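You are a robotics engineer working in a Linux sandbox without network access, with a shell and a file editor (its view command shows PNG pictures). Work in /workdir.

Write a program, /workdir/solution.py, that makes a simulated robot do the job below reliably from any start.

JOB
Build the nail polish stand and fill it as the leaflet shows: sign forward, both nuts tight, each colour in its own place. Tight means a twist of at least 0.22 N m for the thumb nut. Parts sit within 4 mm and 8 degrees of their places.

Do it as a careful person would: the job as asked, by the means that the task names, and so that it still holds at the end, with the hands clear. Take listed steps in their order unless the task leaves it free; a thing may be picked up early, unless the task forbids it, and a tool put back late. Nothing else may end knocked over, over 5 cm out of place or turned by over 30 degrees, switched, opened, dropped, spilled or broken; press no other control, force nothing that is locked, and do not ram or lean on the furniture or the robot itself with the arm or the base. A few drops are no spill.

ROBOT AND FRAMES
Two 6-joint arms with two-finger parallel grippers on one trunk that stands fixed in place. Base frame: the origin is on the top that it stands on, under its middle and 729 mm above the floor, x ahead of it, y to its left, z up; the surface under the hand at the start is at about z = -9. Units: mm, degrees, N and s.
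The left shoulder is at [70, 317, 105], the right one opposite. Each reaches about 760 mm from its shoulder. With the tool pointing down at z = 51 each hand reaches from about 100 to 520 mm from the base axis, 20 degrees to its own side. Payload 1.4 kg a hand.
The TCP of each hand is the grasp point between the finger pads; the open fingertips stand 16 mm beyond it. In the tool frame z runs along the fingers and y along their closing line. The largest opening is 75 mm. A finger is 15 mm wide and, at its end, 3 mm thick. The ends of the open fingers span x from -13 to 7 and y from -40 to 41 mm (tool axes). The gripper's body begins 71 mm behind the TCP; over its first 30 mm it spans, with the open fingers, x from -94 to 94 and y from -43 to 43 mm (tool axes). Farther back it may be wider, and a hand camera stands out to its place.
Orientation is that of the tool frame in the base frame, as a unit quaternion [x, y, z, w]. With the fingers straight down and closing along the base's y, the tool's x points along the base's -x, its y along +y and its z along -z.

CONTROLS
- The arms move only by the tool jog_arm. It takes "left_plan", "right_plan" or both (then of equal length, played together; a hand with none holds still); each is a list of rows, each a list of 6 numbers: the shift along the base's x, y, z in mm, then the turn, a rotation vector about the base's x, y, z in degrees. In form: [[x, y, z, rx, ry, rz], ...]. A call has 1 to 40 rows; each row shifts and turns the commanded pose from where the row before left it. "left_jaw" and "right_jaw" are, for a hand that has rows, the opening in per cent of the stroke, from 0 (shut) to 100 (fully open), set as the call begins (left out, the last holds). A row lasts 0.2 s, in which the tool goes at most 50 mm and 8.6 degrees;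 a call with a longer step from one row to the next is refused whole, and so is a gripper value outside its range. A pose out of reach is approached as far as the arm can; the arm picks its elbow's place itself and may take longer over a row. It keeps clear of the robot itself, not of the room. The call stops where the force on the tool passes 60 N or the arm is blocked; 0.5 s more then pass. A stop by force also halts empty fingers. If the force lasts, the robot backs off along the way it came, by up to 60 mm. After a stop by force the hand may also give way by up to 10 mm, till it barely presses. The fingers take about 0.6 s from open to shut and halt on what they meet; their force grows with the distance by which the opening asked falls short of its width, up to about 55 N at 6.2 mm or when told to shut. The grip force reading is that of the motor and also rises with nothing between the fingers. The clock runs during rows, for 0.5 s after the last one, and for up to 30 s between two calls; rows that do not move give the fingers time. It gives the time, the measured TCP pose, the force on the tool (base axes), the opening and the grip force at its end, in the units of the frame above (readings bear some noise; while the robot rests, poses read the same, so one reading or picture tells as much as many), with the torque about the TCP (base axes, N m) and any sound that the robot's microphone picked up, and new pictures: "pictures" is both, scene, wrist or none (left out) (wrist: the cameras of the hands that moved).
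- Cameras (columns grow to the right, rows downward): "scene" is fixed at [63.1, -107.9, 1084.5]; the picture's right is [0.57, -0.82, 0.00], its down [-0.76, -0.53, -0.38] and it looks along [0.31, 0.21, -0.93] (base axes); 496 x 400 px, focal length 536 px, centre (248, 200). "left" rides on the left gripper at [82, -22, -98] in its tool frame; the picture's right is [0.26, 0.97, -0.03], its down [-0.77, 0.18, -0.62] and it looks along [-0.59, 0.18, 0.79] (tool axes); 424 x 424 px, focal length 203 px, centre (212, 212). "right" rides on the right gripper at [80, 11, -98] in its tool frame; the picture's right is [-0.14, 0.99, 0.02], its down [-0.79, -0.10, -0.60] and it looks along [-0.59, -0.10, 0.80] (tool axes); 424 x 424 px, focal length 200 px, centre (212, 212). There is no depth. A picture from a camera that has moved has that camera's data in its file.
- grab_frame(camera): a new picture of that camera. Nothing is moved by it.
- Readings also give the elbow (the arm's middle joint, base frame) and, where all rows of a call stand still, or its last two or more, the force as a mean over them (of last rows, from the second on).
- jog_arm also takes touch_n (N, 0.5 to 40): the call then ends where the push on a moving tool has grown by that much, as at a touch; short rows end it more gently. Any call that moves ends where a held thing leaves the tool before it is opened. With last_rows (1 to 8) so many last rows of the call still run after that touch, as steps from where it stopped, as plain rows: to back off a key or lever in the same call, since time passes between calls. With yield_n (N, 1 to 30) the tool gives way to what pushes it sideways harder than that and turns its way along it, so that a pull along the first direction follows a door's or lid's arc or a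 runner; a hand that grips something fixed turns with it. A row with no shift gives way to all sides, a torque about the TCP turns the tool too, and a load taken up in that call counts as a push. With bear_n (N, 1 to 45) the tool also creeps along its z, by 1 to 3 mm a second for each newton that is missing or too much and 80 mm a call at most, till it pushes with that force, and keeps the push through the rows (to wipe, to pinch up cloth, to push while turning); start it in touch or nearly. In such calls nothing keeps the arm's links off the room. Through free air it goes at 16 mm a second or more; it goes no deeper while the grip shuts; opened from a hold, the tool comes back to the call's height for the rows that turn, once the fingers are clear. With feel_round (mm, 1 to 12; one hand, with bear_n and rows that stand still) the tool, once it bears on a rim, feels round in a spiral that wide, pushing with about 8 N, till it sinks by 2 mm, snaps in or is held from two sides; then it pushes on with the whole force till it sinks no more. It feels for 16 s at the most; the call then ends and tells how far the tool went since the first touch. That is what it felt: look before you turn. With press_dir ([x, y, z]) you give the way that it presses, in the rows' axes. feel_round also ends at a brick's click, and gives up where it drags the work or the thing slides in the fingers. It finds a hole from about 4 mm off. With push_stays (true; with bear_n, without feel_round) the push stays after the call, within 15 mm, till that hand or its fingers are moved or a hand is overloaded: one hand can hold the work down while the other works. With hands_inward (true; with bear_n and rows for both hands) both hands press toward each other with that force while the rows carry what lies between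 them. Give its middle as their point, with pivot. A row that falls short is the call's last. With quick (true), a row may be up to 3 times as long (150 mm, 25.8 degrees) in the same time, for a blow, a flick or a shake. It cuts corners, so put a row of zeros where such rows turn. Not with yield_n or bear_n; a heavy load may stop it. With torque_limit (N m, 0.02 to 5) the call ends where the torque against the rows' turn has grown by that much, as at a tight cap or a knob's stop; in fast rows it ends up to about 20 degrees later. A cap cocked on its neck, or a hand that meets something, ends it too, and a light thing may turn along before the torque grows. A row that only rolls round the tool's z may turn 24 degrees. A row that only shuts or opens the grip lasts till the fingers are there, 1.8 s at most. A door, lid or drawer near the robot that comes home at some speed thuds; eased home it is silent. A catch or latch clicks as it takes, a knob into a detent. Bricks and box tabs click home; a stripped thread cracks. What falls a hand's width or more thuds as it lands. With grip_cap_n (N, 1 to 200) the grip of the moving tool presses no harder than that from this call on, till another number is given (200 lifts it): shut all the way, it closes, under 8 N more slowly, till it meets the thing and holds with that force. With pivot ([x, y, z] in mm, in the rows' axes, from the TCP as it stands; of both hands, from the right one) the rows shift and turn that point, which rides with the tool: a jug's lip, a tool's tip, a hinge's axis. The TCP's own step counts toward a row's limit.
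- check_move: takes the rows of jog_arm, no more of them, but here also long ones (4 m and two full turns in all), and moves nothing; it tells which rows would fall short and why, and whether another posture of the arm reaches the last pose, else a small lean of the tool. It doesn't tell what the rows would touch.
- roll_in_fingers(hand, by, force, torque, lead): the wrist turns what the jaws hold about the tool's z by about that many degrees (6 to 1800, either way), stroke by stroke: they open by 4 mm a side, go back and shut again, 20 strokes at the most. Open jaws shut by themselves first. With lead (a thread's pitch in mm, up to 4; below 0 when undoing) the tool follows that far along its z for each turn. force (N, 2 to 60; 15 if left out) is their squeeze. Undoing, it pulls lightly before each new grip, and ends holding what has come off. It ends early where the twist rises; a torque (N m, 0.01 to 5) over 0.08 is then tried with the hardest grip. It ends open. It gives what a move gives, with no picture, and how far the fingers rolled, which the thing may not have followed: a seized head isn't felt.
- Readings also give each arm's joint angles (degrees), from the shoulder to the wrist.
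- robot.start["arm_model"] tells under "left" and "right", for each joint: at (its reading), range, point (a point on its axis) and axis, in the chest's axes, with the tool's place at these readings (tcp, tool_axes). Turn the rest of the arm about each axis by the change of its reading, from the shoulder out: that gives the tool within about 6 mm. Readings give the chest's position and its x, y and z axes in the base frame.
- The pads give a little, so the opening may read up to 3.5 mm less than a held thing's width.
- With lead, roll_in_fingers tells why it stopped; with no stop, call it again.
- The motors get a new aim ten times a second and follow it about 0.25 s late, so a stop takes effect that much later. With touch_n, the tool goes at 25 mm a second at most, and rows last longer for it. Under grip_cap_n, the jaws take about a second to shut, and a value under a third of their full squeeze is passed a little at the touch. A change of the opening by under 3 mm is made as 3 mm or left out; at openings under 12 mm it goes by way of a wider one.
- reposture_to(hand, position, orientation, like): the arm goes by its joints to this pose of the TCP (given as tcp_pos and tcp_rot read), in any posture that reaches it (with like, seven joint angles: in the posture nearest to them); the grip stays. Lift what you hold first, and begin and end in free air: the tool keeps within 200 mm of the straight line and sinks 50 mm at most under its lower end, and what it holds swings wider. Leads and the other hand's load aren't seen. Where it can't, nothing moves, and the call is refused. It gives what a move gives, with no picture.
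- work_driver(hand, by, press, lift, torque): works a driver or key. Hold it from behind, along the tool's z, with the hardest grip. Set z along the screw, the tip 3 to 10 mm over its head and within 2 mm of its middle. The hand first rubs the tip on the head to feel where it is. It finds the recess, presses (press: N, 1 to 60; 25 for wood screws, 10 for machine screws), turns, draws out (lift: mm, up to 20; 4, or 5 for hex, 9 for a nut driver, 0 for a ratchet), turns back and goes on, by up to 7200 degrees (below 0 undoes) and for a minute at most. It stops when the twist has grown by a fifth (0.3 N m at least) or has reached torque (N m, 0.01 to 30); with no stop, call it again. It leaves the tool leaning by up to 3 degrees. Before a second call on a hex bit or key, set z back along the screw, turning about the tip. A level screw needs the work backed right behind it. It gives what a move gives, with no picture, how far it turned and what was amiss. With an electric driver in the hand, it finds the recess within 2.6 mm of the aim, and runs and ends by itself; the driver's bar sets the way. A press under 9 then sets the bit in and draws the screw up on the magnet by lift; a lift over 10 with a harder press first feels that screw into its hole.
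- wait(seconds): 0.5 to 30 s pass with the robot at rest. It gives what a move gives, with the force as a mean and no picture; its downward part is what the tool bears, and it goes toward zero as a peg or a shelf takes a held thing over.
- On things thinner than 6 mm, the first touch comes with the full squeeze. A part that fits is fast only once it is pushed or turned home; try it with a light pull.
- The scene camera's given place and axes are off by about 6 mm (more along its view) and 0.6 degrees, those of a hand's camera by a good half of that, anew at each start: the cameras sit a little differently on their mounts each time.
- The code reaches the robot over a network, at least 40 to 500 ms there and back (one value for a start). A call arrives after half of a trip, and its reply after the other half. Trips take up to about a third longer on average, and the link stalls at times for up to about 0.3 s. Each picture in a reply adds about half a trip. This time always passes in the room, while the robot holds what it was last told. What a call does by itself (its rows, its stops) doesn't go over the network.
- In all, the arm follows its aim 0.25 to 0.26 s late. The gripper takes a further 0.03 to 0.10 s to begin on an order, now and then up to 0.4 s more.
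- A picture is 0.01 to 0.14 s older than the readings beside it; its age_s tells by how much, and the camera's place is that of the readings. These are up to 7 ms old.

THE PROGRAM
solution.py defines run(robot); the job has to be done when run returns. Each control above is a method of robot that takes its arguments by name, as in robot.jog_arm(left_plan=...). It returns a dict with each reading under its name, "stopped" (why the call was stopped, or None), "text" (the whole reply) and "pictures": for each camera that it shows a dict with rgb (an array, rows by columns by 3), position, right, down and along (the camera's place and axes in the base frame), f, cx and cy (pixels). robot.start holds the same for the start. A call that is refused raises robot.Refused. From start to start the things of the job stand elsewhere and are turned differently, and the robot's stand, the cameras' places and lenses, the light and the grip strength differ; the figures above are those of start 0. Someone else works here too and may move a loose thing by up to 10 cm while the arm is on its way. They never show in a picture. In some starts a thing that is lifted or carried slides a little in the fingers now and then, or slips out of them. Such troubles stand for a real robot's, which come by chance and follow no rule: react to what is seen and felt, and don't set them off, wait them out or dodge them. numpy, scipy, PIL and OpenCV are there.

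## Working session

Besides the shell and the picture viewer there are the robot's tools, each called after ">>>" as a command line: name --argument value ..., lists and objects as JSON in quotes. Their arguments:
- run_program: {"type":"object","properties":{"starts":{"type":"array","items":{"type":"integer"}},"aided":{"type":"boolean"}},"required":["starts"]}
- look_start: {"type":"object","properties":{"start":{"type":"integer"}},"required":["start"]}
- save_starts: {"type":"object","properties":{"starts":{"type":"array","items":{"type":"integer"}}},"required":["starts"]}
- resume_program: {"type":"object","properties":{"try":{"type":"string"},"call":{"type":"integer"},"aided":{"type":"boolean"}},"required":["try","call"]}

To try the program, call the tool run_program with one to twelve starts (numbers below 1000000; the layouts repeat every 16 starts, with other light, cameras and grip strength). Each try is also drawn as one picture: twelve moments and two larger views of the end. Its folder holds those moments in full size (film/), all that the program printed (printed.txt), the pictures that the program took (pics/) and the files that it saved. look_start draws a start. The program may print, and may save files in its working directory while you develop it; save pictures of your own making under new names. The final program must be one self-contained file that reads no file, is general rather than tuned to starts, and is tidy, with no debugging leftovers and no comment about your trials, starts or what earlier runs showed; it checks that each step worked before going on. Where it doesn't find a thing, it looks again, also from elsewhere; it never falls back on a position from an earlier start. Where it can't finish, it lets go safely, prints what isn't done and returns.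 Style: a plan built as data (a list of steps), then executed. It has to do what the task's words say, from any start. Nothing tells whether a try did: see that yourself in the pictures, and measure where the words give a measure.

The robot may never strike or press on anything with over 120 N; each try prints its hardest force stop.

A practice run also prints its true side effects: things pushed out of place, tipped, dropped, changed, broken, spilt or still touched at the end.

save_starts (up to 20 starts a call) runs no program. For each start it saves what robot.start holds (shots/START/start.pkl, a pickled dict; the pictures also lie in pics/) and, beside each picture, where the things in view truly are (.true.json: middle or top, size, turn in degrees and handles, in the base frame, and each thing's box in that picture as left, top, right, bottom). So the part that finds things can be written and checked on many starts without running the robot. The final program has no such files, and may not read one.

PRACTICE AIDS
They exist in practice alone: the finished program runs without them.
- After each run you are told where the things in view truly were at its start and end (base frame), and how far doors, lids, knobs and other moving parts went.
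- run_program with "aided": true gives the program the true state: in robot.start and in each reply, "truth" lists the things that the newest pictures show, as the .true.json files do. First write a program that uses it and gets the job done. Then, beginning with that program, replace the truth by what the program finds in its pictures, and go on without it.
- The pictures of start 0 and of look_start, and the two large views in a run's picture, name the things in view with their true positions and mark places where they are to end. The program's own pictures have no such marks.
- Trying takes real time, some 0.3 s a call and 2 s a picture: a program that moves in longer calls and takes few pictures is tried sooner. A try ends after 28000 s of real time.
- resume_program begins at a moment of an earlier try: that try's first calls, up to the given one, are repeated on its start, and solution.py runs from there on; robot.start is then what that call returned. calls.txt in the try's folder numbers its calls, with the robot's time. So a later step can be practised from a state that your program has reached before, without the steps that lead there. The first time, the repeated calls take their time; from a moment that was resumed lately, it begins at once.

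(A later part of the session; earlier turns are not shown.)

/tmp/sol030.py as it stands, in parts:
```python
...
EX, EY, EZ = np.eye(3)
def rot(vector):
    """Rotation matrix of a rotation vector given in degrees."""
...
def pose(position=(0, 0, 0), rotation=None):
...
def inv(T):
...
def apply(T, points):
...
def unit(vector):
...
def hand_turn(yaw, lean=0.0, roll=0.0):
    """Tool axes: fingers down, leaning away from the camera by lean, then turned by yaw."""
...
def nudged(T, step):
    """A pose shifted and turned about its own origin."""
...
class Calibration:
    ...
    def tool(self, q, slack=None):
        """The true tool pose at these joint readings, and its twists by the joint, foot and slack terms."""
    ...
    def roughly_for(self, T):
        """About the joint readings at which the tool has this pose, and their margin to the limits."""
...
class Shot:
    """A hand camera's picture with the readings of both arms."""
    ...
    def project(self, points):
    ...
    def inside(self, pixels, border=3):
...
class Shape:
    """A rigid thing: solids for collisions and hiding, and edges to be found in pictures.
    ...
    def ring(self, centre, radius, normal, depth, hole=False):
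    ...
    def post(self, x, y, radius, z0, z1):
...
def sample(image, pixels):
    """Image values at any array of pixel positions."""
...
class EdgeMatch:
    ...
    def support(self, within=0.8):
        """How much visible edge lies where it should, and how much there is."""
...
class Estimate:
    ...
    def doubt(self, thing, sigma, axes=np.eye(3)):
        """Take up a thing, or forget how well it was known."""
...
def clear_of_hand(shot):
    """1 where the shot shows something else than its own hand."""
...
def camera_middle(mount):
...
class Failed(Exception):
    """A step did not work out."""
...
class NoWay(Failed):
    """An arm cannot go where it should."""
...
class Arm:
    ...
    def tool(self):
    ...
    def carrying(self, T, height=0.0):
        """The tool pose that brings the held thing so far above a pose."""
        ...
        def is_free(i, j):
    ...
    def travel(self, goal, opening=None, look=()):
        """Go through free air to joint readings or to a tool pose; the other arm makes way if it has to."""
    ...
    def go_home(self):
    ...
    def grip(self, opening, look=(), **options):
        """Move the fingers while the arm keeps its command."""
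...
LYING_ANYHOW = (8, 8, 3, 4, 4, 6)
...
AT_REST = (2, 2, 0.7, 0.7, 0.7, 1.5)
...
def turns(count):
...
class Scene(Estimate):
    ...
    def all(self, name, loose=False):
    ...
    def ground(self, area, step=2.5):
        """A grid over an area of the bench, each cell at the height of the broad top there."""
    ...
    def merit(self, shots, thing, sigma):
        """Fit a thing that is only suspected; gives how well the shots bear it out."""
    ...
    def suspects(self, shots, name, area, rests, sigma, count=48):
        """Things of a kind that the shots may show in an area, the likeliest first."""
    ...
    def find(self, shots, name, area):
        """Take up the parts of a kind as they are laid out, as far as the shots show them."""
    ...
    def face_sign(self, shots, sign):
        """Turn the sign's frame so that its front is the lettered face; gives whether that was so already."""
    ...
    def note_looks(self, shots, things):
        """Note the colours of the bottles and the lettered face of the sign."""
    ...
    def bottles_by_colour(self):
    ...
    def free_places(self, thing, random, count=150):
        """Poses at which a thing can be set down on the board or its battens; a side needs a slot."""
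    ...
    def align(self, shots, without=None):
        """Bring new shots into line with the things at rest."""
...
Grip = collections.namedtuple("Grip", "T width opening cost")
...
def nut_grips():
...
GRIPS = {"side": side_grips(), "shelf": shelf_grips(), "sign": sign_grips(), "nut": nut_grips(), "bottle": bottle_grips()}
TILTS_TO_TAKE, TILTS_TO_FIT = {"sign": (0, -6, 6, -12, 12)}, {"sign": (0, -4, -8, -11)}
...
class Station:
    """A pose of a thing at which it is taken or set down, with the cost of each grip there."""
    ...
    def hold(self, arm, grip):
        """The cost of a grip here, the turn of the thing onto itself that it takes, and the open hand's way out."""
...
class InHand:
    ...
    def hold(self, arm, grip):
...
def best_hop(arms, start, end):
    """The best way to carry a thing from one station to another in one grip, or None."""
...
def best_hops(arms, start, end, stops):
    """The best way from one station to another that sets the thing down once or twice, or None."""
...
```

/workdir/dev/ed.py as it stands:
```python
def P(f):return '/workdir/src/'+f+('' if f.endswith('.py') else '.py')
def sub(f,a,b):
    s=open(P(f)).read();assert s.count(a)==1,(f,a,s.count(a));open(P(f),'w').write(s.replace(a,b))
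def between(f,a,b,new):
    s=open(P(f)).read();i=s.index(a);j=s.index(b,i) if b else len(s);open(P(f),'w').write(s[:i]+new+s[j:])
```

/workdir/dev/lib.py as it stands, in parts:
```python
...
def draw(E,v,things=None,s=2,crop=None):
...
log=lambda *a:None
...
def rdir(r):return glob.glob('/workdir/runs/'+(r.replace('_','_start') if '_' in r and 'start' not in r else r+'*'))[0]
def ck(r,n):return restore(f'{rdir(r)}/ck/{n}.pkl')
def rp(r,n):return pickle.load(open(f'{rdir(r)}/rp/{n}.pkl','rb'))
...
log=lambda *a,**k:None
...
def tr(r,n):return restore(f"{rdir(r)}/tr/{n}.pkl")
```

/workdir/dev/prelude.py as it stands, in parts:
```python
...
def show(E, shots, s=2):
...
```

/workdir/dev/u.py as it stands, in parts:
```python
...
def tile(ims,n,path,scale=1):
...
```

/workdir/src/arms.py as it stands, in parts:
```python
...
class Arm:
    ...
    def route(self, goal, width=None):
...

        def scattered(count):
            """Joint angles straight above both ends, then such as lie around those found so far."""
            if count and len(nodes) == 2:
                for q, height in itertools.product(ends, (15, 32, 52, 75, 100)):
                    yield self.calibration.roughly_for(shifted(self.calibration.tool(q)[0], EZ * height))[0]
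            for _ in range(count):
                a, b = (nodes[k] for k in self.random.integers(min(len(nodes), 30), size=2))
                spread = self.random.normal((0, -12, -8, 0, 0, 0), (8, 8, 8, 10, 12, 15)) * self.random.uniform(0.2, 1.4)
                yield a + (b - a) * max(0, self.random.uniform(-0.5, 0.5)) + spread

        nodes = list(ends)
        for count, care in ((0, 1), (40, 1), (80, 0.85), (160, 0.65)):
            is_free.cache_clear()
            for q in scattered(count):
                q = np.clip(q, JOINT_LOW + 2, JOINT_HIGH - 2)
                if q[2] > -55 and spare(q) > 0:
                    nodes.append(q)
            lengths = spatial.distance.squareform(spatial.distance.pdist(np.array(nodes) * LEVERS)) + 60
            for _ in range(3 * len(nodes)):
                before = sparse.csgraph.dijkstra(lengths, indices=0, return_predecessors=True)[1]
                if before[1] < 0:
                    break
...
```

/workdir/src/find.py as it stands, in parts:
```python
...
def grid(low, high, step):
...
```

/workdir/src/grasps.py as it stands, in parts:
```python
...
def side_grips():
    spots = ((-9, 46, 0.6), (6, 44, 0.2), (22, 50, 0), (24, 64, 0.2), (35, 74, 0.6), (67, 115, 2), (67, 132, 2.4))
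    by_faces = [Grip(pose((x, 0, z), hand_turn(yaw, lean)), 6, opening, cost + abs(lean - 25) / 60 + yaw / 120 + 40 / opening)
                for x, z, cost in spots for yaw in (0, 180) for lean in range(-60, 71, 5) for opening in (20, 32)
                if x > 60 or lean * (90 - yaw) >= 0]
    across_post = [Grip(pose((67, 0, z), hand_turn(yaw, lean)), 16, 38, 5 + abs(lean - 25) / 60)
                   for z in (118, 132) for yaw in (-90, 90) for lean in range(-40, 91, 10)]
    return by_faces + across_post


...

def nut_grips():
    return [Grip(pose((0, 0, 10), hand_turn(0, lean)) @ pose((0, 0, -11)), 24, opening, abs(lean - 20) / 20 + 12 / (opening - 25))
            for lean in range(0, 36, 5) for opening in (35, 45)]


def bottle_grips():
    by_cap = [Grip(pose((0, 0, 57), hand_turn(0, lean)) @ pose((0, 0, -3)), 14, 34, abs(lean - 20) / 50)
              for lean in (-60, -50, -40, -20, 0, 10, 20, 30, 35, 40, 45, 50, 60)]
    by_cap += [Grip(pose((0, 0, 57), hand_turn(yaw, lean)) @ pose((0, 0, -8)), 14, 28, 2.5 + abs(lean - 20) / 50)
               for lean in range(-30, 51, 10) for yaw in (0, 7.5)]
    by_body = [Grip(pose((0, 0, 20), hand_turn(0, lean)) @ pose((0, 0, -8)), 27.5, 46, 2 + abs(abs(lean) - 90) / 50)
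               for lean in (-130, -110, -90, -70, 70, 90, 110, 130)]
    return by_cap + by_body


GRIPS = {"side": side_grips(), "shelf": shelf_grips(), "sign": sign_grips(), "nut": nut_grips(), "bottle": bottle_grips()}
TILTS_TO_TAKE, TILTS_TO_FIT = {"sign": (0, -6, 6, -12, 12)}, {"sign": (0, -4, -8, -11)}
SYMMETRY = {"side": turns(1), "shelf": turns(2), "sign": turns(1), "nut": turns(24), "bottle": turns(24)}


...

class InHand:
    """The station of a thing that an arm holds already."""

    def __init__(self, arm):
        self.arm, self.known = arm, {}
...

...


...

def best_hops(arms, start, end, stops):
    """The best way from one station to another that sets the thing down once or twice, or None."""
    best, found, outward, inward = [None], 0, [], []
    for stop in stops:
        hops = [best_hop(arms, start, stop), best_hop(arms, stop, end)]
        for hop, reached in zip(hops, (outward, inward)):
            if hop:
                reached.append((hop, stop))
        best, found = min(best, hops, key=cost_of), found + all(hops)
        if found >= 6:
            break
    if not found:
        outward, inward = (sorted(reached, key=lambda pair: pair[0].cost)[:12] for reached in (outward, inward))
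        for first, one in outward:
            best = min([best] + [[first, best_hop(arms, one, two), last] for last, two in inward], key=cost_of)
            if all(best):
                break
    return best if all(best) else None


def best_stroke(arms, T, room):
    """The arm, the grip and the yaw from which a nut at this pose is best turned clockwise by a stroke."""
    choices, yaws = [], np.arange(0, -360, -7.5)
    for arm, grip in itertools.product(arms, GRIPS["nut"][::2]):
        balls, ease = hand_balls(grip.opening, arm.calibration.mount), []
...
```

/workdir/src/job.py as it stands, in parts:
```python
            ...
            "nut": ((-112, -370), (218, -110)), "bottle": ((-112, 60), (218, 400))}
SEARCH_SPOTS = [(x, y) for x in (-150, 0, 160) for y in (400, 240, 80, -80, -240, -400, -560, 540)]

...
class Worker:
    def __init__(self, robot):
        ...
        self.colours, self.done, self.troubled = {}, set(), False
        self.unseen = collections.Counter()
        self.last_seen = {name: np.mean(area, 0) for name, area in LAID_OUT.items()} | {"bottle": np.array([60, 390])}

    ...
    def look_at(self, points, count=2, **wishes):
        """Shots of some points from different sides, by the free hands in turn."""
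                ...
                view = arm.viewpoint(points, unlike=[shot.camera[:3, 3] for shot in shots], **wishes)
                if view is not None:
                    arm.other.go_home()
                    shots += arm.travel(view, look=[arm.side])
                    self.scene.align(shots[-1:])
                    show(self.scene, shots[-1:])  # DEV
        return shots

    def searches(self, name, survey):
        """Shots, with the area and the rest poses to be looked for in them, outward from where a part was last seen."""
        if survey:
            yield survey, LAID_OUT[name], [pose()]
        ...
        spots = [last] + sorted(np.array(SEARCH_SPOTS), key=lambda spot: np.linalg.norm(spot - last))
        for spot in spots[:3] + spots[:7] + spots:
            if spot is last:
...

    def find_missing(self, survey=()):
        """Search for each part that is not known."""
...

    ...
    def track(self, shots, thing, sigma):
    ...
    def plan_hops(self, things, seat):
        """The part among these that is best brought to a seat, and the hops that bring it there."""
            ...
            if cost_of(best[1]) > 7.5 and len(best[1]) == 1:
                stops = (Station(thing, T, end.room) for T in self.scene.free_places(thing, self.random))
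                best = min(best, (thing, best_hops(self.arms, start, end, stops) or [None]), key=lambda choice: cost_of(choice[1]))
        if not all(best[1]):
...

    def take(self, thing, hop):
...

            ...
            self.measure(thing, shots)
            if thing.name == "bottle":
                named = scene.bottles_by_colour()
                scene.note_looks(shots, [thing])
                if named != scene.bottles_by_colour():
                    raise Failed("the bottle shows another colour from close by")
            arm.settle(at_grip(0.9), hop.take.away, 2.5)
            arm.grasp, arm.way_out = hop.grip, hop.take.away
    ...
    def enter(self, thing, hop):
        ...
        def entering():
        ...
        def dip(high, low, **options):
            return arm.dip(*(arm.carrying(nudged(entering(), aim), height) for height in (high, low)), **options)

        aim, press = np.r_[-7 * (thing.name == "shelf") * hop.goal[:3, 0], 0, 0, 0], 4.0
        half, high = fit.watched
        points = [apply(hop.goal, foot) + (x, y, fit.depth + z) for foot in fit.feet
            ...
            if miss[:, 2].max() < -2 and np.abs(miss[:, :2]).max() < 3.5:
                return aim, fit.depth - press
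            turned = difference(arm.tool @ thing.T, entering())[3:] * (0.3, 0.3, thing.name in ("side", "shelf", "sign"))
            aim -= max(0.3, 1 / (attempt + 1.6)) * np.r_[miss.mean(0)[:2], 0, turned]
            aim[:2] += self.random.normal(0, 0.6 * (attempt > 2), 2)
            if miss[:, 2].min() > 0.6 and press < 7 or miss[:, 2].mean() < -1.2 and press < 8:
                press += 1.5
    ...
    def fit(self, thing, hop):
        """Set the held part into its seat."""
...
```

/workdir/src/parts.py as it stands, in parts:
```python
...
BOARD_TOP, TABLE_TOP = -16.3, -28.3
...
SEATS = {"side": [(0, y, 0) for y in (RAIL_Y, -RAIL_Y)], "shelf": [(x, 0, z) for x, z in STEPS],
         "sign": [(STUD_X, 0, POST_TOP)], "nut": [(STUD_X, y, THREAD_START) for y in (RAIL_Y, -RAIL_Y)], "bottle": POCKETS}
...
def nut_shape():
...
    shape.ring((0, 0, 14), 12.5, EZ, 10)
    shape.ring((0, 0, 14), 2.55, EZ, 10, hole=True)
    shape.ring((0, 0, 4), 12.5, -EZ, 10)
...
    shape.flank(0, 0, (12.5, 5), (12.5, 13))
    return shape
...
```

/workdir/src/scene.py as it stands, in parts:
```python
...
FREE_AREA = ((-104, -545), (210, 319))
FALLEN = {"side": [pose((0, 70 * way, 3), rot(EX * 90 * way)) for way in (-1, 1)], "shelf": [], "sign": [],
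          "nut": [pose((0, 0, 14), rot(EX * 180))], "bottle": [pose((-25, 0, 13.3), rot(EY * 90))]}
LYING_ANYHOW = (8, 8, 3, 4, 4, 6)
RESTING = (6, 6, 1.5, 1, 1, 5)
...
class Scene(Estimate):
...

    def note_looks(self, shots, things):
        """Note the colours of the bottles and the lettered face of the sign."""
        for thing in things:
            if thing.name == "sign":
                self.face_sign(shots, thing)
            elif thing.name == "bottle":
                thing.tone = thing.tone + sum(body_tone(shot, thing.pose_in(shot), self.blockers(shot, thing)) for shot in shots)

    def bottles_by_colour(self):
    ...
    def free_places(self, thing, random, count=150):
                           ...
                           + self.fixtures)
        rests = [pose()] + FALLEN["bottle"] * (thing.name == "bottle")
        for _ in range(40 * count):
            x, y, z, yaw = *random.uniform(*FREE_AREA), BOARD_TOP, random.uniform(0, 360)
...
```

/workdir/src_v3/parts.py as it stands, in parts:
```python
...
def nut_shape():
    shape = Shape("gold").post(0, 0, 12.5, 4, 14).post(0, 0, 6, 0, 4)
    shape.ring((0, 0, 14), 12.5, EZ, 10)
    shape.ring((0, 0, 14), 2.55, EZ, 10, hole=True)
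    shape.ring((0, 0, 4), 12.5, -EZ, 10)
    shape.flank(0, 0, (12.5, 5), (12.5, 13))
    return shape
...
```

View /workdir/v/a.png

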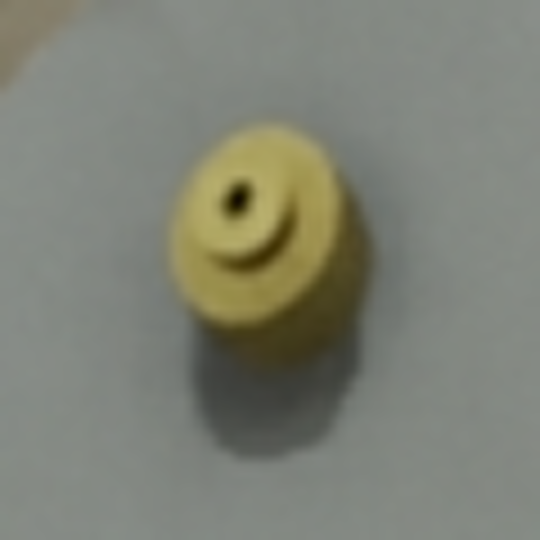

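```bash
cd /workdir/dev && python - <<'E'
from ed import *
sub('parts','''    shape = Shape("gold").post(0, 0, 12.5, 4, 14).post(0, 0, 6, 0, 4)
    shape.ring((0, 0, 14), 12.5, EZ, 10)
    shape.ring((0, 0, 14), 2.55, EZ, 10, hole=True)
    shape.ring((0, 0, 4), 12.5, -EZ, 10)
''','''    shape = Shape("gold").post(0, 0, 12.5, 4, 14).post(0, 0, 7, 0, 4)
    shape.ring((0, 0, 14), 12.5, EZ, 10)
    shape.ring((0, 0, 14), 2.55, EZ, 10, hole=True)
    shape.ring((0, 0, 4), 12.5, -EZ, 10)
    shape.ring((0, 0, 0), 7, -EZ, 4)
    shape.ring((0, 0, 0), 2.55, -EZ, 10, hole=True)
''')
E
cat ../src/edges.py | sed -n 1,111p; cat > n1.py <<'E'
from lib import *
w,=ck('032_174',551); d=rp('032_174',551); S=w.scene
shots=[Shot(d,'left',S.calibration)]
arm=w.arms[0]; S.things.remove(arm.held); last=apply(inv(S.bench)@arm.tool,arm.held.middle); print(last); arm.held=None
for rest in [pose(),pose((0,0,14),rot(EX*180)),pose((-9,0,11.5),rot(EY*90))]:
    t0=time.time()
    th=S.suspects(shots,'nut',(last[:2]-150,last[:2]+150),[rest],LYING_ANYHOW)
    for t in th[:3]: print(round(S.merit(shots,t,LYING_ANYHOW),2),apply(inv(S.bench),t.middle),t.T[:3,2])
    print(time.time()-t0)
    if rest[2,2]<-.5: best=th[0]
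S.doubt(best,AT_REST)
im=draw(S,shots[0],[best],9); tile([im[325*9:385*9,222*9:282*9]],1,'/workdir/v/a.png')
E
python n1.py
```

```text
# ---------------------------------------------------------------- edges in pictures

SWELLS = np.array([-0.5, -0.25, 0, 0.25])


def sample(image, pixels):
    """Image values at any array of pixel positions."""
    flat = np.ascontiguousarray(pixels, np.float32).reshape(-1, 2)
    padded = np.resize(flat, (-(-max(len(flat), 1) // 512), 512, 2))
    values = cv2.remap(image, padded, None, cv2.INTER_LINEAR, borderMode=cv2.BORDER_REPLICATE)
    return values.reshape((-1,) + image.shape[2:])[:len(flat)].reshape(np.shape(pixels)[:-1] + image.shape[2:])


def hidden(eye, points, things, shrink=0.25):
    """Whether any of the (shape, pose) pairs stands between the eye and each point."""
    result = np.zeros(len(points), bool)
    ray = points - eye
    square = (ray ** 2).sum(1)
    for shape, T in things:
        toward = apply(T, shape.centre) - eye
        along = np.clip(ray @ toward / square, 0, 1)
        close = ~result & (((along[:, None] * ray - toward) ** 2).sum(1) < (shape.radius - shrink) ** 2)
        if close.any():
            back = inv(T)
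            result[close] = shape.hides(apply(back, eye), apply(back, points[close]), shrink)
    return result


class EdgeMatch:
    """The places in one shot where a shape's visible edges may lie.

    With a colour map only the outline is sought, where that map falls off; without one,
    every edge is sought where the picture changes.
    """

    def __init__(self, shot, shape, T, others, reach, colour_map=None, free=None, border=3):
        self.shot = shot
        eye = apply(inv(T), shot.camera[:3, 3])
        edges = shape.edges_from(eye)
        view = eye - edges[:, :3]
        distance = np.linalg.norm(view, axis=1, keepdims=True)
        facing = np.einsum("nki,ni->nk", edges[:, 6:12].reshape(-1, 2, 3), view / distance)
        breadth = facing * edges[:, 12:14] * shot.f / distance
        is_outline = facing.min(1) <= 0
        keep = np.where(is_outline, breadth.max(1) > 1.5, (breadth.min(1) > 2.2) & (colour_map is None))
        points = apply(T, edges[:, :3])
        pixels = shot.project(points)
        keep &= shot.inside(pixels, border)
        if free is not None:
            keep[keep] = sample(free, pixels[keep]) > 0.9
        keep[keep] = ~hidden(shot.camera[:3, 3], points[keep], [(shape, T)])
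        keep[keep] = ~hidden(shot.camera[:3, 3], points[keep], others)
        edges, points, pixels, is_outline = edges[keep], points[keep], pixels[keep], is_outline[keep]
        along = shot.project(points + edges[:, 3:6] @ T[:3, :3].T * 0.1) - pixels
        stretch = np.linalg.norm(along, axis=1, keepdims=True) + 1e-9
        along = along / stretch
        normal = along[:, ::-1] * (1, -1)
        outward = shot.project(points + (edges[:, 6:9] + edges[:, 9:12]) @ T[:3, :3].T * 0.1) - pixels
        normal *= np.where((normal * outward).sum(1) < 0, -1, 1)[:, None]
        self.points, self.pixels, self.normal = edges[:, :3], pixels, normal
        self.weight = np.minimum(1.0, edges[:, 14] * stretch[:, 0] / 0.3)
        self.fading = is_outline + 1.5 * shape.glossy(self.points) * shot.f / distance[keep, 0]
        self.miss = np.full(len(edges), 99.0)
        if len(edges) and reach:
            self._search(along, reach, colour_map, free)

    def _search(self, along, reach, colour_map, free):
        step = 0.5 if colour_map is None else 1.0
        offsets = np.arange(-reach - 2 * step, reach + 2.1 * step, step)
        track = self.pixels[:, None] + offsets[:, None] * self.normal[:, None]
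        spots = track + np.array([-1.0, 0, 1.0])[:, None, None, None] * along[:, None]
        if colour_map is None:
            profile = sample(self.shot.rgb, spots).astype(np.float32).mean(0)
            strength = np.linalg.norm(profile[:, 2:] - profile[:, :-2], axis=2) / 30
        else:
            profile = sample(colour_map, spots).mean(0)
            strength = (profile[:, :-2] - profile[:, 2:]) * 2
        left, middle, right = strength[:, :-2], strength[:, 1:-1], strength[:, 2:]
        peak = np.where((middle > left) & (middle >= right) & (middle > 0.2), middle, 0)
        if free is not None:
            peak = peak * (sample(free, track[:, 2:-2]) > 0.5)
        place = offsets[2:-2] + step * (right - left) / np.maximum(2 * (2 * middle - left - right), 1e-6)
        best = np.argsort(-peak, axis=1)[:, :3]
        self.strength = np.take_along_axis(peak, best, 1)
        self.found = np.where(self.strength > 0, np.take_along_axis(place, best, 1), 999)

    def equations(self, T, scale):
        """Normal equations in the twist of the shape against the camera; blur may swell or shrink its outline."""
        camera = self.shot.camera
        points = apply(T, self.points)
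        pixels = self.shot.project(points)
        misses = ((pixels - self.pixels) * self.normal).sum(1)[:, None] - self.found
        swollen = misses + SWELLS[:, None, None] * self.fading[:, None]
        merit = np.sqrt(self.strength) / (1 + (swollen / scale / 2) ** 2)
        swell = (merit.max(2) @ self.weight * (1 - 0.05 * SWELLS ** 2)).argmax()
        pick = np.arange(len(points)), merit[swell].argmax(1)
        self.miss = swollen[swell][pick]
        weight = self.weight * np.minimum(self.strength[pick], 1) / (1 + (self.miss / scale) ** 2) ** 2 / scale ** 2
        depth = (points - camera[:3, 3]) @ camera[:3, 2]
        slope = np.c_[self.normal * self.shot.f, -((pixels - self.shot.centre) * self.normal).sum(1)]
        slope = slope @ camera[:3, :3].T / depth[:, None]
        J = np.c_[slope, cross(points, slope), self.fading, self.normal]
        H, g = J.T @ (weight[:, None] * J), J.T @ (weight * misses[pick])
        give = np.linalg.inv(H[6:, 6:] + np.diag(1 / (np.array([0.35, 0.12, 0.12]) * scale) ** 2))
        return H[:6, :6] - H[:6, 6:] @ give @ H[6:, :6], g[:6] - H[:6, 6:] @ give @ g[6:]

    def support(self, within=0.8):
        """How much visible edge lies where it should, and how much there is."""
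        return np.array([self.weight @ (np.abs(self.miss) < within), self.weight.sum()])
[ 235.82 -247.29  159.61]
0.58 [ 305.5  -255.29  -23.25] [0.   0.01 1.  ]
0.3638167381286621
0.53 [ 307.5  -256.43  -21.74] [ 0.   -0.02 -1.  ]
0.38024139404296875
0.45 [ 304.87 -254.43  -18.3 ] [-0.98  0.2  -0.01]
0.4 [ 300.76 -252.57  -18.05] [ 0.96 -0.28  0.01]
0.42 [ 303.57 -256.25  -16.72] [-0.57  0.82 -0.05]
0.9622495174407959
```

View /workdir/v/a.png

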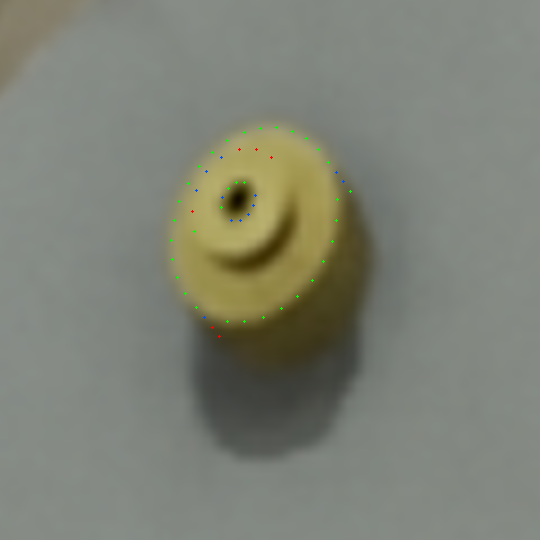

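```bash
cd /workdir/dev && python - <<'E'
from ed import *
sub('parts','''    shape.ring((0, 0, 0), 7, -EZ, 4)
''','')
open('/workdir/src/find.py','a').write('''

def right_way_round(shots, T):
    """The evidence that a nut's boss is on the side where this pose has it, from where its dark hole shows."""
    evidence = 0.0
    for shot in shots:
        facing = unit(apply(inv(T), shot.camera[:3, 3]))[2]
        pixels = shot.project(apply(T, [grid((-1, -1), (1, 1), 1) + EZ * (14 * (facing > 0) + z) for z in (0, 4)]))
        if abs(facing) > 0.3 and shot.inside(pixels).all() and sample(clear_of_hand(shot), pixels).all():
            evidence += np.diff(np.log(sample(shot.rgb, pixels).mean((1, 2, 3)) + 5))[0]
    return evidence
''')
E
cat > n2.py <<'E'
from lib import *
for r in ('032_160','032_173','032_174'):
    L=[l.split() for l in open(rdir(r)+'/log.txt') if ' track nut' in l]
    out=[]
    for l in L:
        S,shots,thing,sigma=tr(r,int(l[0]))
        if thing.holder or (thing.seat and len(out)%3): 
            if thing.seat: out.append('.')
            continue
        S.track(shots,thing,sigma)
        out.append('%s%s:%s/%.2f'%(l[0],'s' if thing.seat else '',np.array([right_way_round([s],thing.T) for s in shots]),S.support[thing][0]/(S.support[thing][1]+4)))
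    print(r,*out)
E
python n2.py; cat >> n1.py <<'E'
print(right_way_round(shots,best.T), right_way_round(shots,best.T@pose((0,0,18),rot(EX*180))))
E
python n1.py
```

```text
032_160 277:[1.58]/0.92 279:[1.7]/0.93 317:[1.48 0.  ]/0.91 322s:[1.3 0. ]/0.88 . . 366s:[1.32 0.  ]/0.91 . . 426s:[1.37 0.  ]/0.86 . . 472s:[1.25 0.  ]/0.88 . . 481:[0.88]/0.90 483:[1.15]/0.88 500:[1.08 0.68]/0.92 507s:[1.72 0.  ]/0.89 . . 550s:[1.24 0.  ]/0.84 . . 610s:[1.17 0.  ]/0.91 . . 676s:[1.12 0.  ]/0.86 . . 696s:[1.1 0. ]/0.86 . . 716s:[1.14 0.  ]/0.82 . . 735s:[1.12 0.  ]/0.84 . . 746s:[1.09 0.  ]/0.87 . . 755s:[1.17 0.  ]/0.84 . . 766s:[1.13 0.  ]/0.87 . . 772s:[1.48 0.  ]/0.93 . . 785s:[1.85 0.  ]/0.90 .
032_173 298:[1.24]/0.91 300:[1.1]/0.89 319:[1.48 0.37]/0.83 324s:[1.28 0.  ]/0.89 . . 367s:[1.08 0.  ]/0.82 . . 427s:[1.28 0.  ]/0.90 . . 485s:[0.99 0.  ]/0.79 . . 491s:[0.87 0.  ]/0.84 . 498:[1.17]/0.88 500:[1.17]/0.90 517:[1.61 0.57]/0.88 . 525s:[1.52 0.  ]/0.92 . . 585s:[1.43 0.  ]/0.92 . . 661s:[1.21 0.  ]/0.87 . . 687s:[1.62 0.  ]/0.89 .
032_174 343:[0.93]/0.92 345:[0.88]/0.86 363:[1.25 0.  ]/0.90 368s:[1.01 1.  ]/0.82 . . 412s:[0.71 0.94]/0.91 . . 472s:[0.66 0.87]/0.88 . . 522s:[0.73 1.03]/0.84 . . 529s:[0.85 0.89]/0.90 . . 538:[1.17]/0.89 541:[1.04]/0.92
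[ 235.82 -247.29  159.61]
0.58 [ 305.5  -255.29  -23.25] [0.   0.01 1.  ]
0.3840806484222412
0.54 [ 307.4  -256.5   -21.86] [-0.01 -0.02 -1.  ]
0.359391450881958
0.45 [ 304.87 -254.43  -18.3 ] [-0.98  0.2  -0.01]
0.45 [ 299.84 -251.62  -16.9 ] [ 0.99 -0.15 -0.01]
0.9576351642608643
1.0332858732529946 -1.0332858732529946
```

```bash
cd /workdir/dev && python - <<'E'
from ed import *
# ---- rests
sub('scene','''FALLEN = {"side": [pose((0, 70 * way, 3), rot(EX * 90 * way)) for way in (-1, 1)], "shelf": [], "sign": [],
          "nut": [pose((0, 0, 14), rot(EX * 180))], "bottle": [pose((-25, 0, 13.3), rot(EY * 90))]}
''','''# The poses in which parts rest when they are not upright; a part is turned over by way of the first of them.
FALLEN = {"side": [pose((0, 70 * way, 3), rot(EX * 90 * way)) for way in (-1, 1)], "shelf": [], "sign": [],
          "nut": [pose((-9, 0, 11.3), rot(EY * 90)), pose((0, 0, 14), rot(EX * 180))],
          "bottle": [pose((-25, 0, 13.3), rot(EY * 90))]}
''')
sub('scene','''    def note_looks(self, shots, things):
        """Note the colours of the bottles and the lettered face of the sign."""
        for thing in things:
            if thing.name == "sign":
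                self.face_sign(shots, thing)
''','''    def note_looks(self, shots, things):
        """Note the colours of the bottles, the lettered face of the sign and the side on which a nut has its boss."""
        for thing in things:
            if thing.name == "sign":
                self.face_sign(shots, thing)
            elif thing.name == "nut" and right_way_round(shots, thing.T) < -0.3:
                thing.T = thing.T @ pose((0, 0, 18), rot(EX * 180))
''')
sub('scene','''        rests = [pose()] + FALLEN["bottle"] * (thing.name == "bottle")
''','''        rests = [pose()] + FALLEN[thing.name][:thing.name in ("nut", "bottle")]
''')
# ---- grips
between('grasps','def nut_grips','def bottle_grips','''def nut_grips():
    from_top = [Grip(pose((0, 0, 10), hand_turn(0, lean)) @ pose((0, 0, -11)), 24, opening, abs(lean - 20) / 20 + 12 / (opening - 25))
                for lean in range(0, 36, 5) for opening in (35, 45)]
    turning_over = [Grip(pose((0, 0, z), hand_turn(0, lean)) @ pose((0, 0, -12.5)), 24, 40, 2.5)
                    for z, leans in ((10, (-55, -45, -30, 45, 55, 65)), (6, (135, 145, 165, 185, 205, 215))) for lean in leans]
    return from_top + turning_over


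''')
sub('grasps','''TILTS_TO_TAKE, TILTS_TO_FIT = {"sign": (0, -6, 6, -12, 12)}, {"sign": (0, -4, -8, -11)}
''','''TILTS_TO_TAKE, TILTS_TO_FIT = {"sign": (0, -6, 6, -12, 12)}, {"sign": (0, -4, -8, -11)}
TILTS_TO_SET_DOWN = {"nut": (0, -10, 10)}
''')
between('grasps','def best_hops','def best_stroke','''def best_hops(arms, start, end, stops):
    """The best way from one station to another that sets the thing down once or twice, or None.

    Each stop is a pair of stations: for setting the thing down, and for taking it again.
    """
    best, found, outward, inward = [None], 0, [], []
    for arrival, departure in stops:
        hops = [best_hop(arms, start, arrival), best_hop(arms, departure, end)]
        for hop, stop, reached in zip(hops, (departure, arrival), (outward, inward)):
            if hop:
                reached.append((hop, stop))
        best, found = min(best, hops, key=cost_of), found + all(hops)
        if found >= 6:
            break
    if not found:
        outward, inward = (sorted(reached, key=lambda pair: pair[0].cost)[:12] for reached in (outward, inward))
        for first, one in outward:
            best = min([best] + [[first, best_hop(arms, one, two), last] for last, two in inward], key=cost_of)
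            if all(best):
                break
    return best if all(best) else None


''')
sub('grasps','''    for arm, grip in itertools.product(arms, GRIPS["nut"][::2]):''','''    for arm, grip in itertools.product(arms, [grip for grip in GRIPS["nut"] if grip.opening < 40]):''')
sub('job','''                stops = (Station(thing, T, end.room) for T in self.scene.free_places(thing, self.random))
''','''                stops = (stop_at(thing, T, end.room) for T in self.scene.free_places(thing, self.random))
''')
sub('grasps','''class InHand:''','''def stop_at(thing, T, room):
    """The stations for setting a thing down at a pose and for taking it again."""
    station = Station(thing, T, room)
    return Station(thing, T, room, TILTS_TO_SET_DOWN) if thing.name in TILTS_TO_SET_DOWN else station, station


class InHand:''')
sub('grasps','''    """The best way from one station to another that sets the thing down once or twice, or None.

    Each stop is a pair of stations: for setting the thing down, and for taking it again.
    """''','''    """The best way from one station to another that sets the thing down at one or two of the stops, or None."""''')
E
cat > n3.py <<'E'
from lib import *
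w,=ck('032_174',551); S=w.scene
arm=w.arms[0]; nut=arm.held; arm.held=None; nut.holder=None
for a in w.arms: a.balked.clear()
def desc(h):
    T=h.goal@h.leave.turn@h.grip.T
    return '%s c%.1f lean%d ->%s up%.1f tz%.2f'%(h.arm.side[0],h.cost,round(np.degrees(np.arctan2(h.grip.T[0,2],-h.grip.T[2,2]))),(inv(S.bench)@h.goal)[:3,3].round(),(h.goal@h.leave.turn)[2,2],T[2,2])
for p in [(307,-256,TABLE_TOP),(100,-250,BOARD_TOP),(0,-150,BOARD_TOP),(-150,-100,TABLE_TOP)]:
  for rest in [pose(),FALLEN['nut'][1]]+[t@FALLEN['nut'][0] for t in turns(3)]:
    nut.T=S.bench@pose(p)@rest; t0=time.time()
    try: r=' | '.join(map(desc,w.plan_hops([nut],SEATS['nut'][1])[1]))
    except Failed as e: r=str(e)
    print(p,rest[:3,2].round(1),'%.0fs'%(time.time()-t0),r,flush=True)
E
python n3.py
```

```text
(307, -256, -28.3) [0. 0. 1.] 0s l c6.1 lean35 ->[  67. -100.  157.] up1.0 tz-0.82
(307, -256, -28.3) [ 0. -0. -1.] 8s no grip brings the nut to its place
(307, -256, -28.3) [1. 0. 0.] 7s no grip brings the nut to its place
(307, -256, -28.3) [-0.5  0.9  0. ] 8s no grip brings the nut to its place
(307, -256, -28.3) [-0.5 -0.9  0. ] 8s no grip brings the nut to its place
(100, -250, -16.3) [0. 0. 1.] 1s l c3.7 lean25 ->[  67. -100.  157.] up1.0 tz-0.91
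(100, -250, -16.3) [ 0. -0. -1.] 8s l c10.2 lean145 ->[ -89. -370.   -5.] up-0.2 tz-0.71 | r c4.8 lean65 ->[  67. -100.  157.] up1.0 tz-0.42
(100, -250, -16.3) [1. 0. 0.] 2s l c5.2 lean135 ->[ -74. -232.   -5.] up-0.0 tz-0.71 | r c4.9 lean65 ->[  67. -100.  157.] up1.0 tz-0.42
(100, -250, -16.3) [-0.5  0.9  0. ] 9s no grip brings the nut to its place
(100, -250, -16.3) [-0.5 -0.9  0. ] 1s r c8.2 lean-55 ->[  67. -100.  157.] up1.0 tz-0.57
(0, -150, -16.3) [0. 0. 1.] 0s r c5.2 lean45 ->[  67. -100.  157.] up1.0 tz-0.71
(0, -150, -16.3) [ 0. -0. -1.] 6s l c9.8 lean145 ->[ -32. -315.   -5.] up-0.2 tz-0.71 | r c4.9 lean65 ->[  67. -100.  157.] up1.0 tz-0.42
(0, -150, -16.3) [1. 0. 0.] 10s no grip brings the nut to its place
(0, -150, -16.3) [-0.5  0.9  0. ] 8s r c5.8 lean135 ->[  -6. -325.   -5.] up-0.0 tz-0.71 | l c5.6 lean65 ->[  67. -100.  157.] up1.0 tz-0.42
(0, -150, -16.3) [-0.5 -0.9  0. ] 0s l c5.4 lean65 ->[  67. -100.  157.] up1.0 tz-0.42
(-150, -100, -28.3) [0. 0. 1.] 1s l c4.0 lean25 ->[  67. -100.  157.] up1.0 tz-0.91
(-150, -100, -28.3) [ 0. -0. -1.] 10s l c10.7 lean145 ->[ -24. -344.   -5.] up-0.2 tz-0.71 | r c4.8 lean65 ->[  67. -100.  157.] up1.0 tz-0.42
(-150, -100, -28.3) [1. 0. 0.] 10s no grip brings the nut to its place
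(-150, -100, -28.3) [-0.5  0.9  0. ] 10s no grip brings the nut to its place
(-150, -100, -28.3) [-0.5 -0.9  0. ] 10s no grip brings the nut to its place
```

```bash
cd /workdir/dev && python - <<'E'
from ed import *
between('grasps','    turning_over = [','    return from_top','''    turning_over = [Grip(pose((0, 0, 8.3 + 2.2 * math.cos(math.radians(lean))), hand_turn(0, lean)) @ pose((0, 0, -12.5)), 24, 40, 2.5)
                    for lean in range(45, 350, 10)]
''')
E
cat > n4.py <<'E'
from lib import *
w,=ck('032_174',551); S=w.scene
arm=w.arms[0]; nut=arm.held; arm.held=None; nut.holder=None
for a in w.arms: a.balked.clear()
nut.T=S.bench@pose((307,-256,TABLE_TOP))@FALLEN['nut'][1]
room=arm.room([nut]); start=Station(nut,nut.T,room)
places=[T for T in S.free_places(nut,w.random,80) if abs(T[2,2])<.5]
st=[stop_at(nut,T,room)[0] for T in places]; print(len(st))
for g in GRIPS['nut'][16:]:
    print(round(np.degrees(np.arctan2(g.T[0,2],-g.T[2,2]))),[round(float(start.hold(a,g).cost),1) for a in w.arms],[int(sum(np.isfinite(s.hold(a,g).cost) for s in st)) for a in w.arms],end='; ')
print(camera_middle(arm.calibration.mount))
E
python n4.py
```

```text
37
45 [inf, inf] [6, 6]; 55 [inf, inf] [8, 10]; 65 [inf, inf] [10, 13]; 75 [inf, inf] [13, 16]; 85 [inf, inf] [14, 17]; 95 [inf, inf] [19, 18]; 105 [inf, inf] [17, 17]; 115 [inf, inf] [12, 14]; 125 [inf, inf] [11, 14]; 135 [inf, inf] [10, 13]; 145 [inf, inf] [8, 10]; 155 [inf, inf] [0, 0]; 165 [inf, inf] [0, 0]; 175 [inf, inf] [0, 0]; -175 [inf, inf] [0, 0]; -165 [inf, inf] [0, 0]; -155 [inf, inf] [0, 0]; -145 [5.2, inf] [1, 1]; -135 [inf, inf] [4, 7]; -125 [inf, inf] [5, 9]; -115 [inf, inf] [9, 10]; -105 [inf, inf] [16, 15]; -95 [inf, inf] [16, 21]; -85 [inf, inf] [18, 21]; -75 [inf, inf] [21, 19]; -65 [inf, inf] [21,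 20]; -55 [inf, inf] [17, 19]; -45 [inf, inf] [12, 18]; -35 [inf, inf] [11, 15]; -25 [inf, inf] [0, 0]; -15 [inf, inf] [0, 0]; [  94.82  -22.81 -111.19]
```

```bash
cd /workdir/dev && python - <<'E'
from ed import *
sub('scene','''FALLEN[thing.name][:thing.name in ("nut", "bottle")]''','''FALLEN[thing.name]''')
sub('scene','''# The poses in which parts rest when they are not upright; a part is turned over by way of the first of them.
''','''# The poses in which parts rest when they are not upright.
''')
E
python n3.py | cut -c1-220
```

```text
(307, -256, -28.3) [0. 0. 1.] 0s l c6.1 lean35 ->[  67. -100.  157.] up1.0 tz-0.82
(307, -256, -28.3) [ 0. -0. -1.] 12s no grip brings the nut to its place
(307, -256, -28.3) [1. 0. 0.] 6s no grip brings the nut to its place
(307, -256, -28.3) [-0.5  0.9  0. ] 8s no grip brings the nut to its place
(307, -256, -28.3) [-0.5 -0.9  0. ] 7s no grip brings the nut to its place
(100, -250, -16.3) [0. 0. 1.] 1s l c3.7 lean25 ->[  67. -100.  157.] up1.0 tz-0.91
(100, -250, -16.3) [ 0. -0. -1.] 15s r c11.4 lean145 ->[ -91. -509.   -5.] up-0.2 tz-0.71 | r c4.7 lean75 ->[  67. -100.  157.] up1.0 tz-0.26
(100, -250, -16.3) [1. 0. 0.] 2s l c9.3 lean75 ->[  67. -100.  157.] up1.0 tz-0.26
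(100, -250, -16.3) [-0.5  0.9  0. ] 0s l c6.4 lean-65 ->[  67. -100.  157.] up1.0 tz-0.42
(100, -250, -16.3) [-0.5 -0.9  0. ] 1s r c8.1 lean-55 ->[  67. -100.  157.] up1.0 tz-0.57
(0, -150, -16.3) [0. 0. 1.] 0s r c5.2 lean45 ->[  67. -100.  157.] up1.0 tz-0.71
(0, -150, -16.3) [ 0. -0. -1.] 4s l c10.4 lean145 ->[  42. -283.   -5.] up-0.2 tz-0.71 | r c5.2 lean75 ->[  67. -100.  157.] up1.0 tz-0.26
(0, -150, -16.3) [1. 0. 0.] 2s r c6.5 lean95 ->[ -38. -316.   -5.] up-0.0 tz-1.00 | r c4.8 lean75 ->[  67. -100.  157.] up1.0 tz-0.26
(0, -150, -16.3) [-0.5  0.9  0. ] 2s r c6.3 lean-95 ->[  67. -342.   -5.] up-0.0 tz-1.00 | r c4.9 lean75 ->[  67. -100.  157.] up1.0 tz-0.26
(0, -150, -16.3) [-0.5 -0.9  0. ] 0s l c5.3 lean75 ->[  67. -100.  157.] up1.0 tz-0.26
(-150, -100, -28.3) [0. 0. 1.] 1s l c4.0 lean25 ->[  67. -100.  157.] up1.0 tz-0.91
(-150, -100, -28.3) [ 0. -0. -1.] 8s l c11.2 lean145 ->[ -11. -413.   -5.] up-0.2 tz-0.71 | r c4.8 lean75 ->[  67. -100.  157.] up1.0 tz-0.26
(-150, -100, -28.3) [1. 0. 0.] 2s l c4.8 lean95 ->[ -21. -257.   -5.] up-0.0 tz-1.00 | r c4.9 lean75 ->[  67. -100.  157.] up1.0 tz-0.26
(-150, -100, -28.3) [-0.5  0.9  0. ] 3s l c6.7 lean-75 ->[  67. -100.  157.] up1.0 tz-0.26
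(-150, -100, -28.3) [-0.5 -0.9  0. ] 2s l c8.2 lean75 ->[  67. -100.  157.] up1.0 tz-0.26
```

```bash
cd /workdir/dev && python - <<'E'
from ed import *
sub('grasps','''        outward, inward = (sorted(reached, key=lambda pair: pair[0].cost)[:12] for reached in (outward, inward))
        for first, one in outward:
            best = min([best] + [[first, best_hop(arms, one, two), last] for last, two in inward], key=cost_of)
''','''        for first, one in cheapest(outward):
            best = min([best] + [[first, best_hop(arms, one, two), last] for last, two in cheapest(inward)], key=cost_of)
''')
sub('grasps','''    best, found, outward, inward = [None], 0, [], []
''','''    def cheapest(reached):
        """The cheapest few (hop, stop) pairs for each way up in which the thing rests there."""
        counts = collections.defaultdict(itertools.count)
        return [pair for pair in sorted(reached, key=lambda pair: pair[0].cost) if next(counts[round(pair[1].T[2, 2])]) < 12]

    best, found, outward, inward = [None], 0, [], []
''')
# routes with a load keep to the straight line where they can
between('arms','        def scattered(count):','            for _ in range(count):','''        def above(share, height):
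            """Joint angles for a place so far along the straight way, and so high above it."""
            start, here, end = (self.calibration.tool(ends[0] + (goal - ends[0]) * t)[0] for t in (0, share, 1))
            return self.calibration.roughly_for(pose((start + (end - start) * share)[:3, 3] + EZ * height, here[:3, :3]))[0]

        def scattered(count):
            """Joint angles above the straight way, then such as lie around those found so far."""
            if count and len(nodes) == 2:
                shares = (0, 1, 0.3, 0.6) if self.held else (0, 1)
                yield from itertools.starmap(above, itertools.product(shares, (15, 32, 52, 75, 100)))
''')
sub('arms','''            for _ in range(count):
''','''            for _ in range(count - 1):
''')
sub('arms','''        for count, care in ((0, 1), (40, 1), (80, 0.85), (160, 0.65)):
            is_free.cache_clear()
''','''        for count, care in ((0, 1), *[(1, 1)] * bool(self.held), (40, 1), (80, 0.85), (160, 0.65)):
            if care < 1:
                is_free.cache_clear()
''')
# pecks
sub('job','''arm.carrying(nudged(entering(), aim), height)''','''arm.carrying(nudged(entering(), aim + stray), height)''')
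sub('job','''        aim, press = np.r_[-7 * (thing.name == "shelf") * hop.goal[:3, 0], 0, 0, 0], 4.0
''','''        aim, stray, press = np.r_[-7 * (thing.name == "shelf") * hop.goal[:3, 0], 0, 0, 0], np.zeros(6), 4.0
''')
sub('job','''                return aim, fit.depth - press''','''                return aim + stray, fit.depth - press''')
sub('job','''            aim -= max(0.3, 1 / (attempt + 1.6)) * np.r_[miss.mean(0)[:2], 0, turned]
            aim[:2] += self.random.normal(0, 0.6 * (attempt > 2), 2)
''','''            aim -= max(0.3, 1 / (attempt + 1.6)) * (np.r_[miss.mean(0)[:2], 0, turned] - stray)
            stray[:2] = self.random.normal(0, 0.6 * (attempt > 2), 2)
''')
# looking and searching
sub('job','''                if view is not None:
                    arm.other.go_home()
                    shots += arm.travel(view, look=[arm.side])
                    self.scene.align(shots[-1:])
                    show(self.scene, shots[-1:])  # DEV
        return shots
''','''                if view is not None:
                    with contextlib.suppress(NoWay):
                        arm.other.go_home()
                        shots += arm.travel(view, look=[arm.side])
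                        self.scene.align(shots[-1:])
                        show(self.scene, shots[-1:])  # DEV
        if not shots:
            raise NoWay("no camera gets a view")
        return shots
''')
between('job','        for spot in spots[:3] + spots[:7] + spots:','    def find_missing','''        for spot in spots[:3] + spots[:7] + spots if self.vain_searches < 2 else ():
            if spot is last:
                self.scene.mirages.clear()
            log("search", name, spot)  # DEV
            points = apply(self.scene.bench, self.scene.ground((spot - 60, spot + 60), 60).reshape(-1, 3) + 12 * EZ)
            with contextlib.suppress(NoWay):
                shots = shots[-9:] + self.look_at(points, 2 if shots else 3, elevation=60, reach=(220, 420))
            if shots:
                yield shots, (spot - reach, spot + reach), [pose()] + FALLEN[name]
        self.vain_searches += 1
        raise Failed("a %s is nowhere to be seen" % name)

''')
sub('job','''        self.unseen = collections.Counter()
''','''        self.unseen, self.vain_searches = collections.Counter(), 0
''')
sub('job','''for y in (400, 240, 80, -80, -240, -400, -560, 540)]''','''for y in (400, 240, 80, -80, -240, -400, -560, 540)] + [(300, -240), (300, 400)]''')
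# a closer look before gripping
sub('job','''            if thing.name == "bottle":
                named = scene.bottles_by_colour()
                scene.note_looks(shots, [thing])
                if named != scene.bottles_by_colour():
                    raise Failed("the bottle shows another colour from close by")
''','''            if thing.name in ("nut", "bottle"):
                named, lying = scene.bottles_by_colour(), thing.T
                scene.note_looks(shots, [thing])
                if named != scene.bottles_by_colour() or thing.T is not lying:
                    raise Failed("the %s looks different from close by" % thing.name)
''')
# a side that lies flat
sub('grasps','''    return by_faces + across_post
''','''    lying_flat = [Grip(pose((67, 0, z), hand_turn(yaw, lean)) @ pose((0, 0, -17.5)), 16, 34, 9)
                  for z in (95, 110) for yaw in (-90, 90) for lean in (55, 60, 65, 75, 90, -75, -90)]
    return by_faces + across_post + lying_flat
''')
E
cat tw.py; cd ..; python dev/tw.py 032_160 | cut -c1-1500; sed -n 1,40p src/colours.py
```

```text
import sys,re
for r in sys.argv[1:]:
    out='';ts=[]
    def flush():
        global out,ts
        if ts: out+=('T[%d:%s y%.1f]'%(float(ts[0][3]),' '.join('%d'%round(100*float(t[4])) for t in ts),float(ts[-1][5])) if max(float(t[4]) for t in ts)>.1 else 't%d'%len(ts))+' '
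        ts=[]
    for l in open('/workdir/runs/%s/log.txt'%r.replace('_','_start')):
        w=l.split()
        if len(w)<3: continue
        if w[2]=='twist': ts.append(w)
        elif w[2]=='stroke': flush();out+='\n%s %s %s: '%(r,w[0],' '.join(w[3:]))
        elif w[2]=='idle': flush();out+='%d '%round(100*float(w[3]))
        elif w[2]=='nut': flush();out+='(z%.1f) '%float(w[-1].strip(']') or w[-2])
        elif w[2]=='>>' and 'stopped' in l and out and 'blocked' not in l: flush();out+='S%s%s '%(re.findall(r'row (\d+)',l)[0],'' if 'torque' in l else '?')
    flush();print(out)

032_160 317 6.38 left [ 0.42 0. -0.91] -300.00: (z5.3) 3 5 5 3 (z4.5) 5 7 7 2 (z4.0) 5 6 7 7 (z3.0) 5 5 5 8 (z2.2) 8 7 2 4 (z1.7) 5 4 8 t3 4 (z0.8) t3 7 t3 22 T[0:44 45 y0.0] (z-0.0) (z0.0) 
032_160 500 9.62 left [ 0.42 0. -0.91] -345.00: (z5.2) 4 8 8 -1 (z4.4) 3 8 6 6 (z3.5) 5 8 5 6 (z2.7) 4 2 5 7 (z1.9) 4 6 6 4 (z1.1) 5 t3 4 t3 7 t3 7 (z0.3) t3 5 t3 12 T[0:19 8 -7 1 y-0.0] 9 T[0:16 12 -5 -4 y0.0] 11 (z-0.0) T[0:17 4 1 y-0.0] 15 T[0:22 12 -3 -4 17 8 -1 -12 y0.0] 9 T[0:17 14 5 -9 y0.0] 15 (z0.1) T[0:17 15 12 -1 0 22 21 13 -2 -9 26 23 7 4 27 24 18 5 -7 y-0.1] (z-0.0) T[0:36 23 24 5 1 35 30 25 19 8 -2 3 49 35 y-0.0] (z0.0) (z0.1) 


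# ---------------------------------------------------------------- the colours

# Redness, blueness and lightness of each polish: in its bottle against the hand, and in print against the paper.
POLISH = {"red": ((0.86, -0.06, 0.67), (0.65, 0.04, -0.44)),
          "orange": ((0.53, -0.71, 0.81), (0.52, -0.30, -0.20)),
          "yellow": ((0.12, -1.04, 0.84), (0.12, -0.64, -0.19)),
          "green": ((-0.47, -0.67, 0.52), (-0.45, -0.39, -0.56)),
          "teal": ((-0.78, -0.05, 0.65), (-0.67, 0.00, -0.44)),
          "blue": ((-0.12, 0.62, 0.64), (-0.11, 0.55, -0.49)),
          "purple": ((0.37, 0.52, 0.45), (0.27, 0.47, -0.56)),
          "pink": ((0.37, 0.15, 0.85), (0.42, 0.22, -0.11)),
          "brown": ((0.26, -0.29, 0.32), (0.17, -0.03, -0.86)),
          "black": ((0.06, -0.16, -0.11), (-0.02, 0.02, -1.13)),
          "grey": ((0.00, -0.02, 0.37), (-0.03, 0.03, -0.65)),
          "white": ((0.01, -0.03, 0.84), (0.00, 0.00, -0.11))}
IN_BOTTLE, IN_PRINT = np.array(list(POLISH.values())).transpose(1, 0, 2)
TONE_WEIGHTS = np.array([1, 1, 0.5])

# The leaflet's view from above: its bottles, row by row from the back and from the left, and its two nuts.
PRINTED_RINGS = np.array([(0, 18 - 17 * column, 32 - 16.5 * row) for row in range(3) for column in range(4)])
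PRINTED_NUTS = np.array([(0, 30.5, 44.5), (0, -45.5, 44.5)])


def name_colours(seen, palette):
    """Give each tone a colour of its own; also tells the misfit, and by how much the next best naming is worse."""
    costs = spatial.distance.cdist(seen * TONE_WEIGHTS, palette * TONE_WEIGHTS, "sqeuclidean")
    chosen = optimize.linear_sum_assignment(costs)
    others = []
    for pair in zip(*chosen):
        barred = costs.copy()
        barred[pair] = 99
        others.append(barred[optimize.linear_sum_assignment(barred)].sum())
    return [list(POLISH)[k] for k in chosen[1]], costs[chosen].sum(), min(others) - costs[chosen].sum()


def body_tone(shot, T, blockers):
    """The tones of a bottle's polish and a one, all times how well the shot shows it."""
    eye = shot.camera[:3, 3]
```

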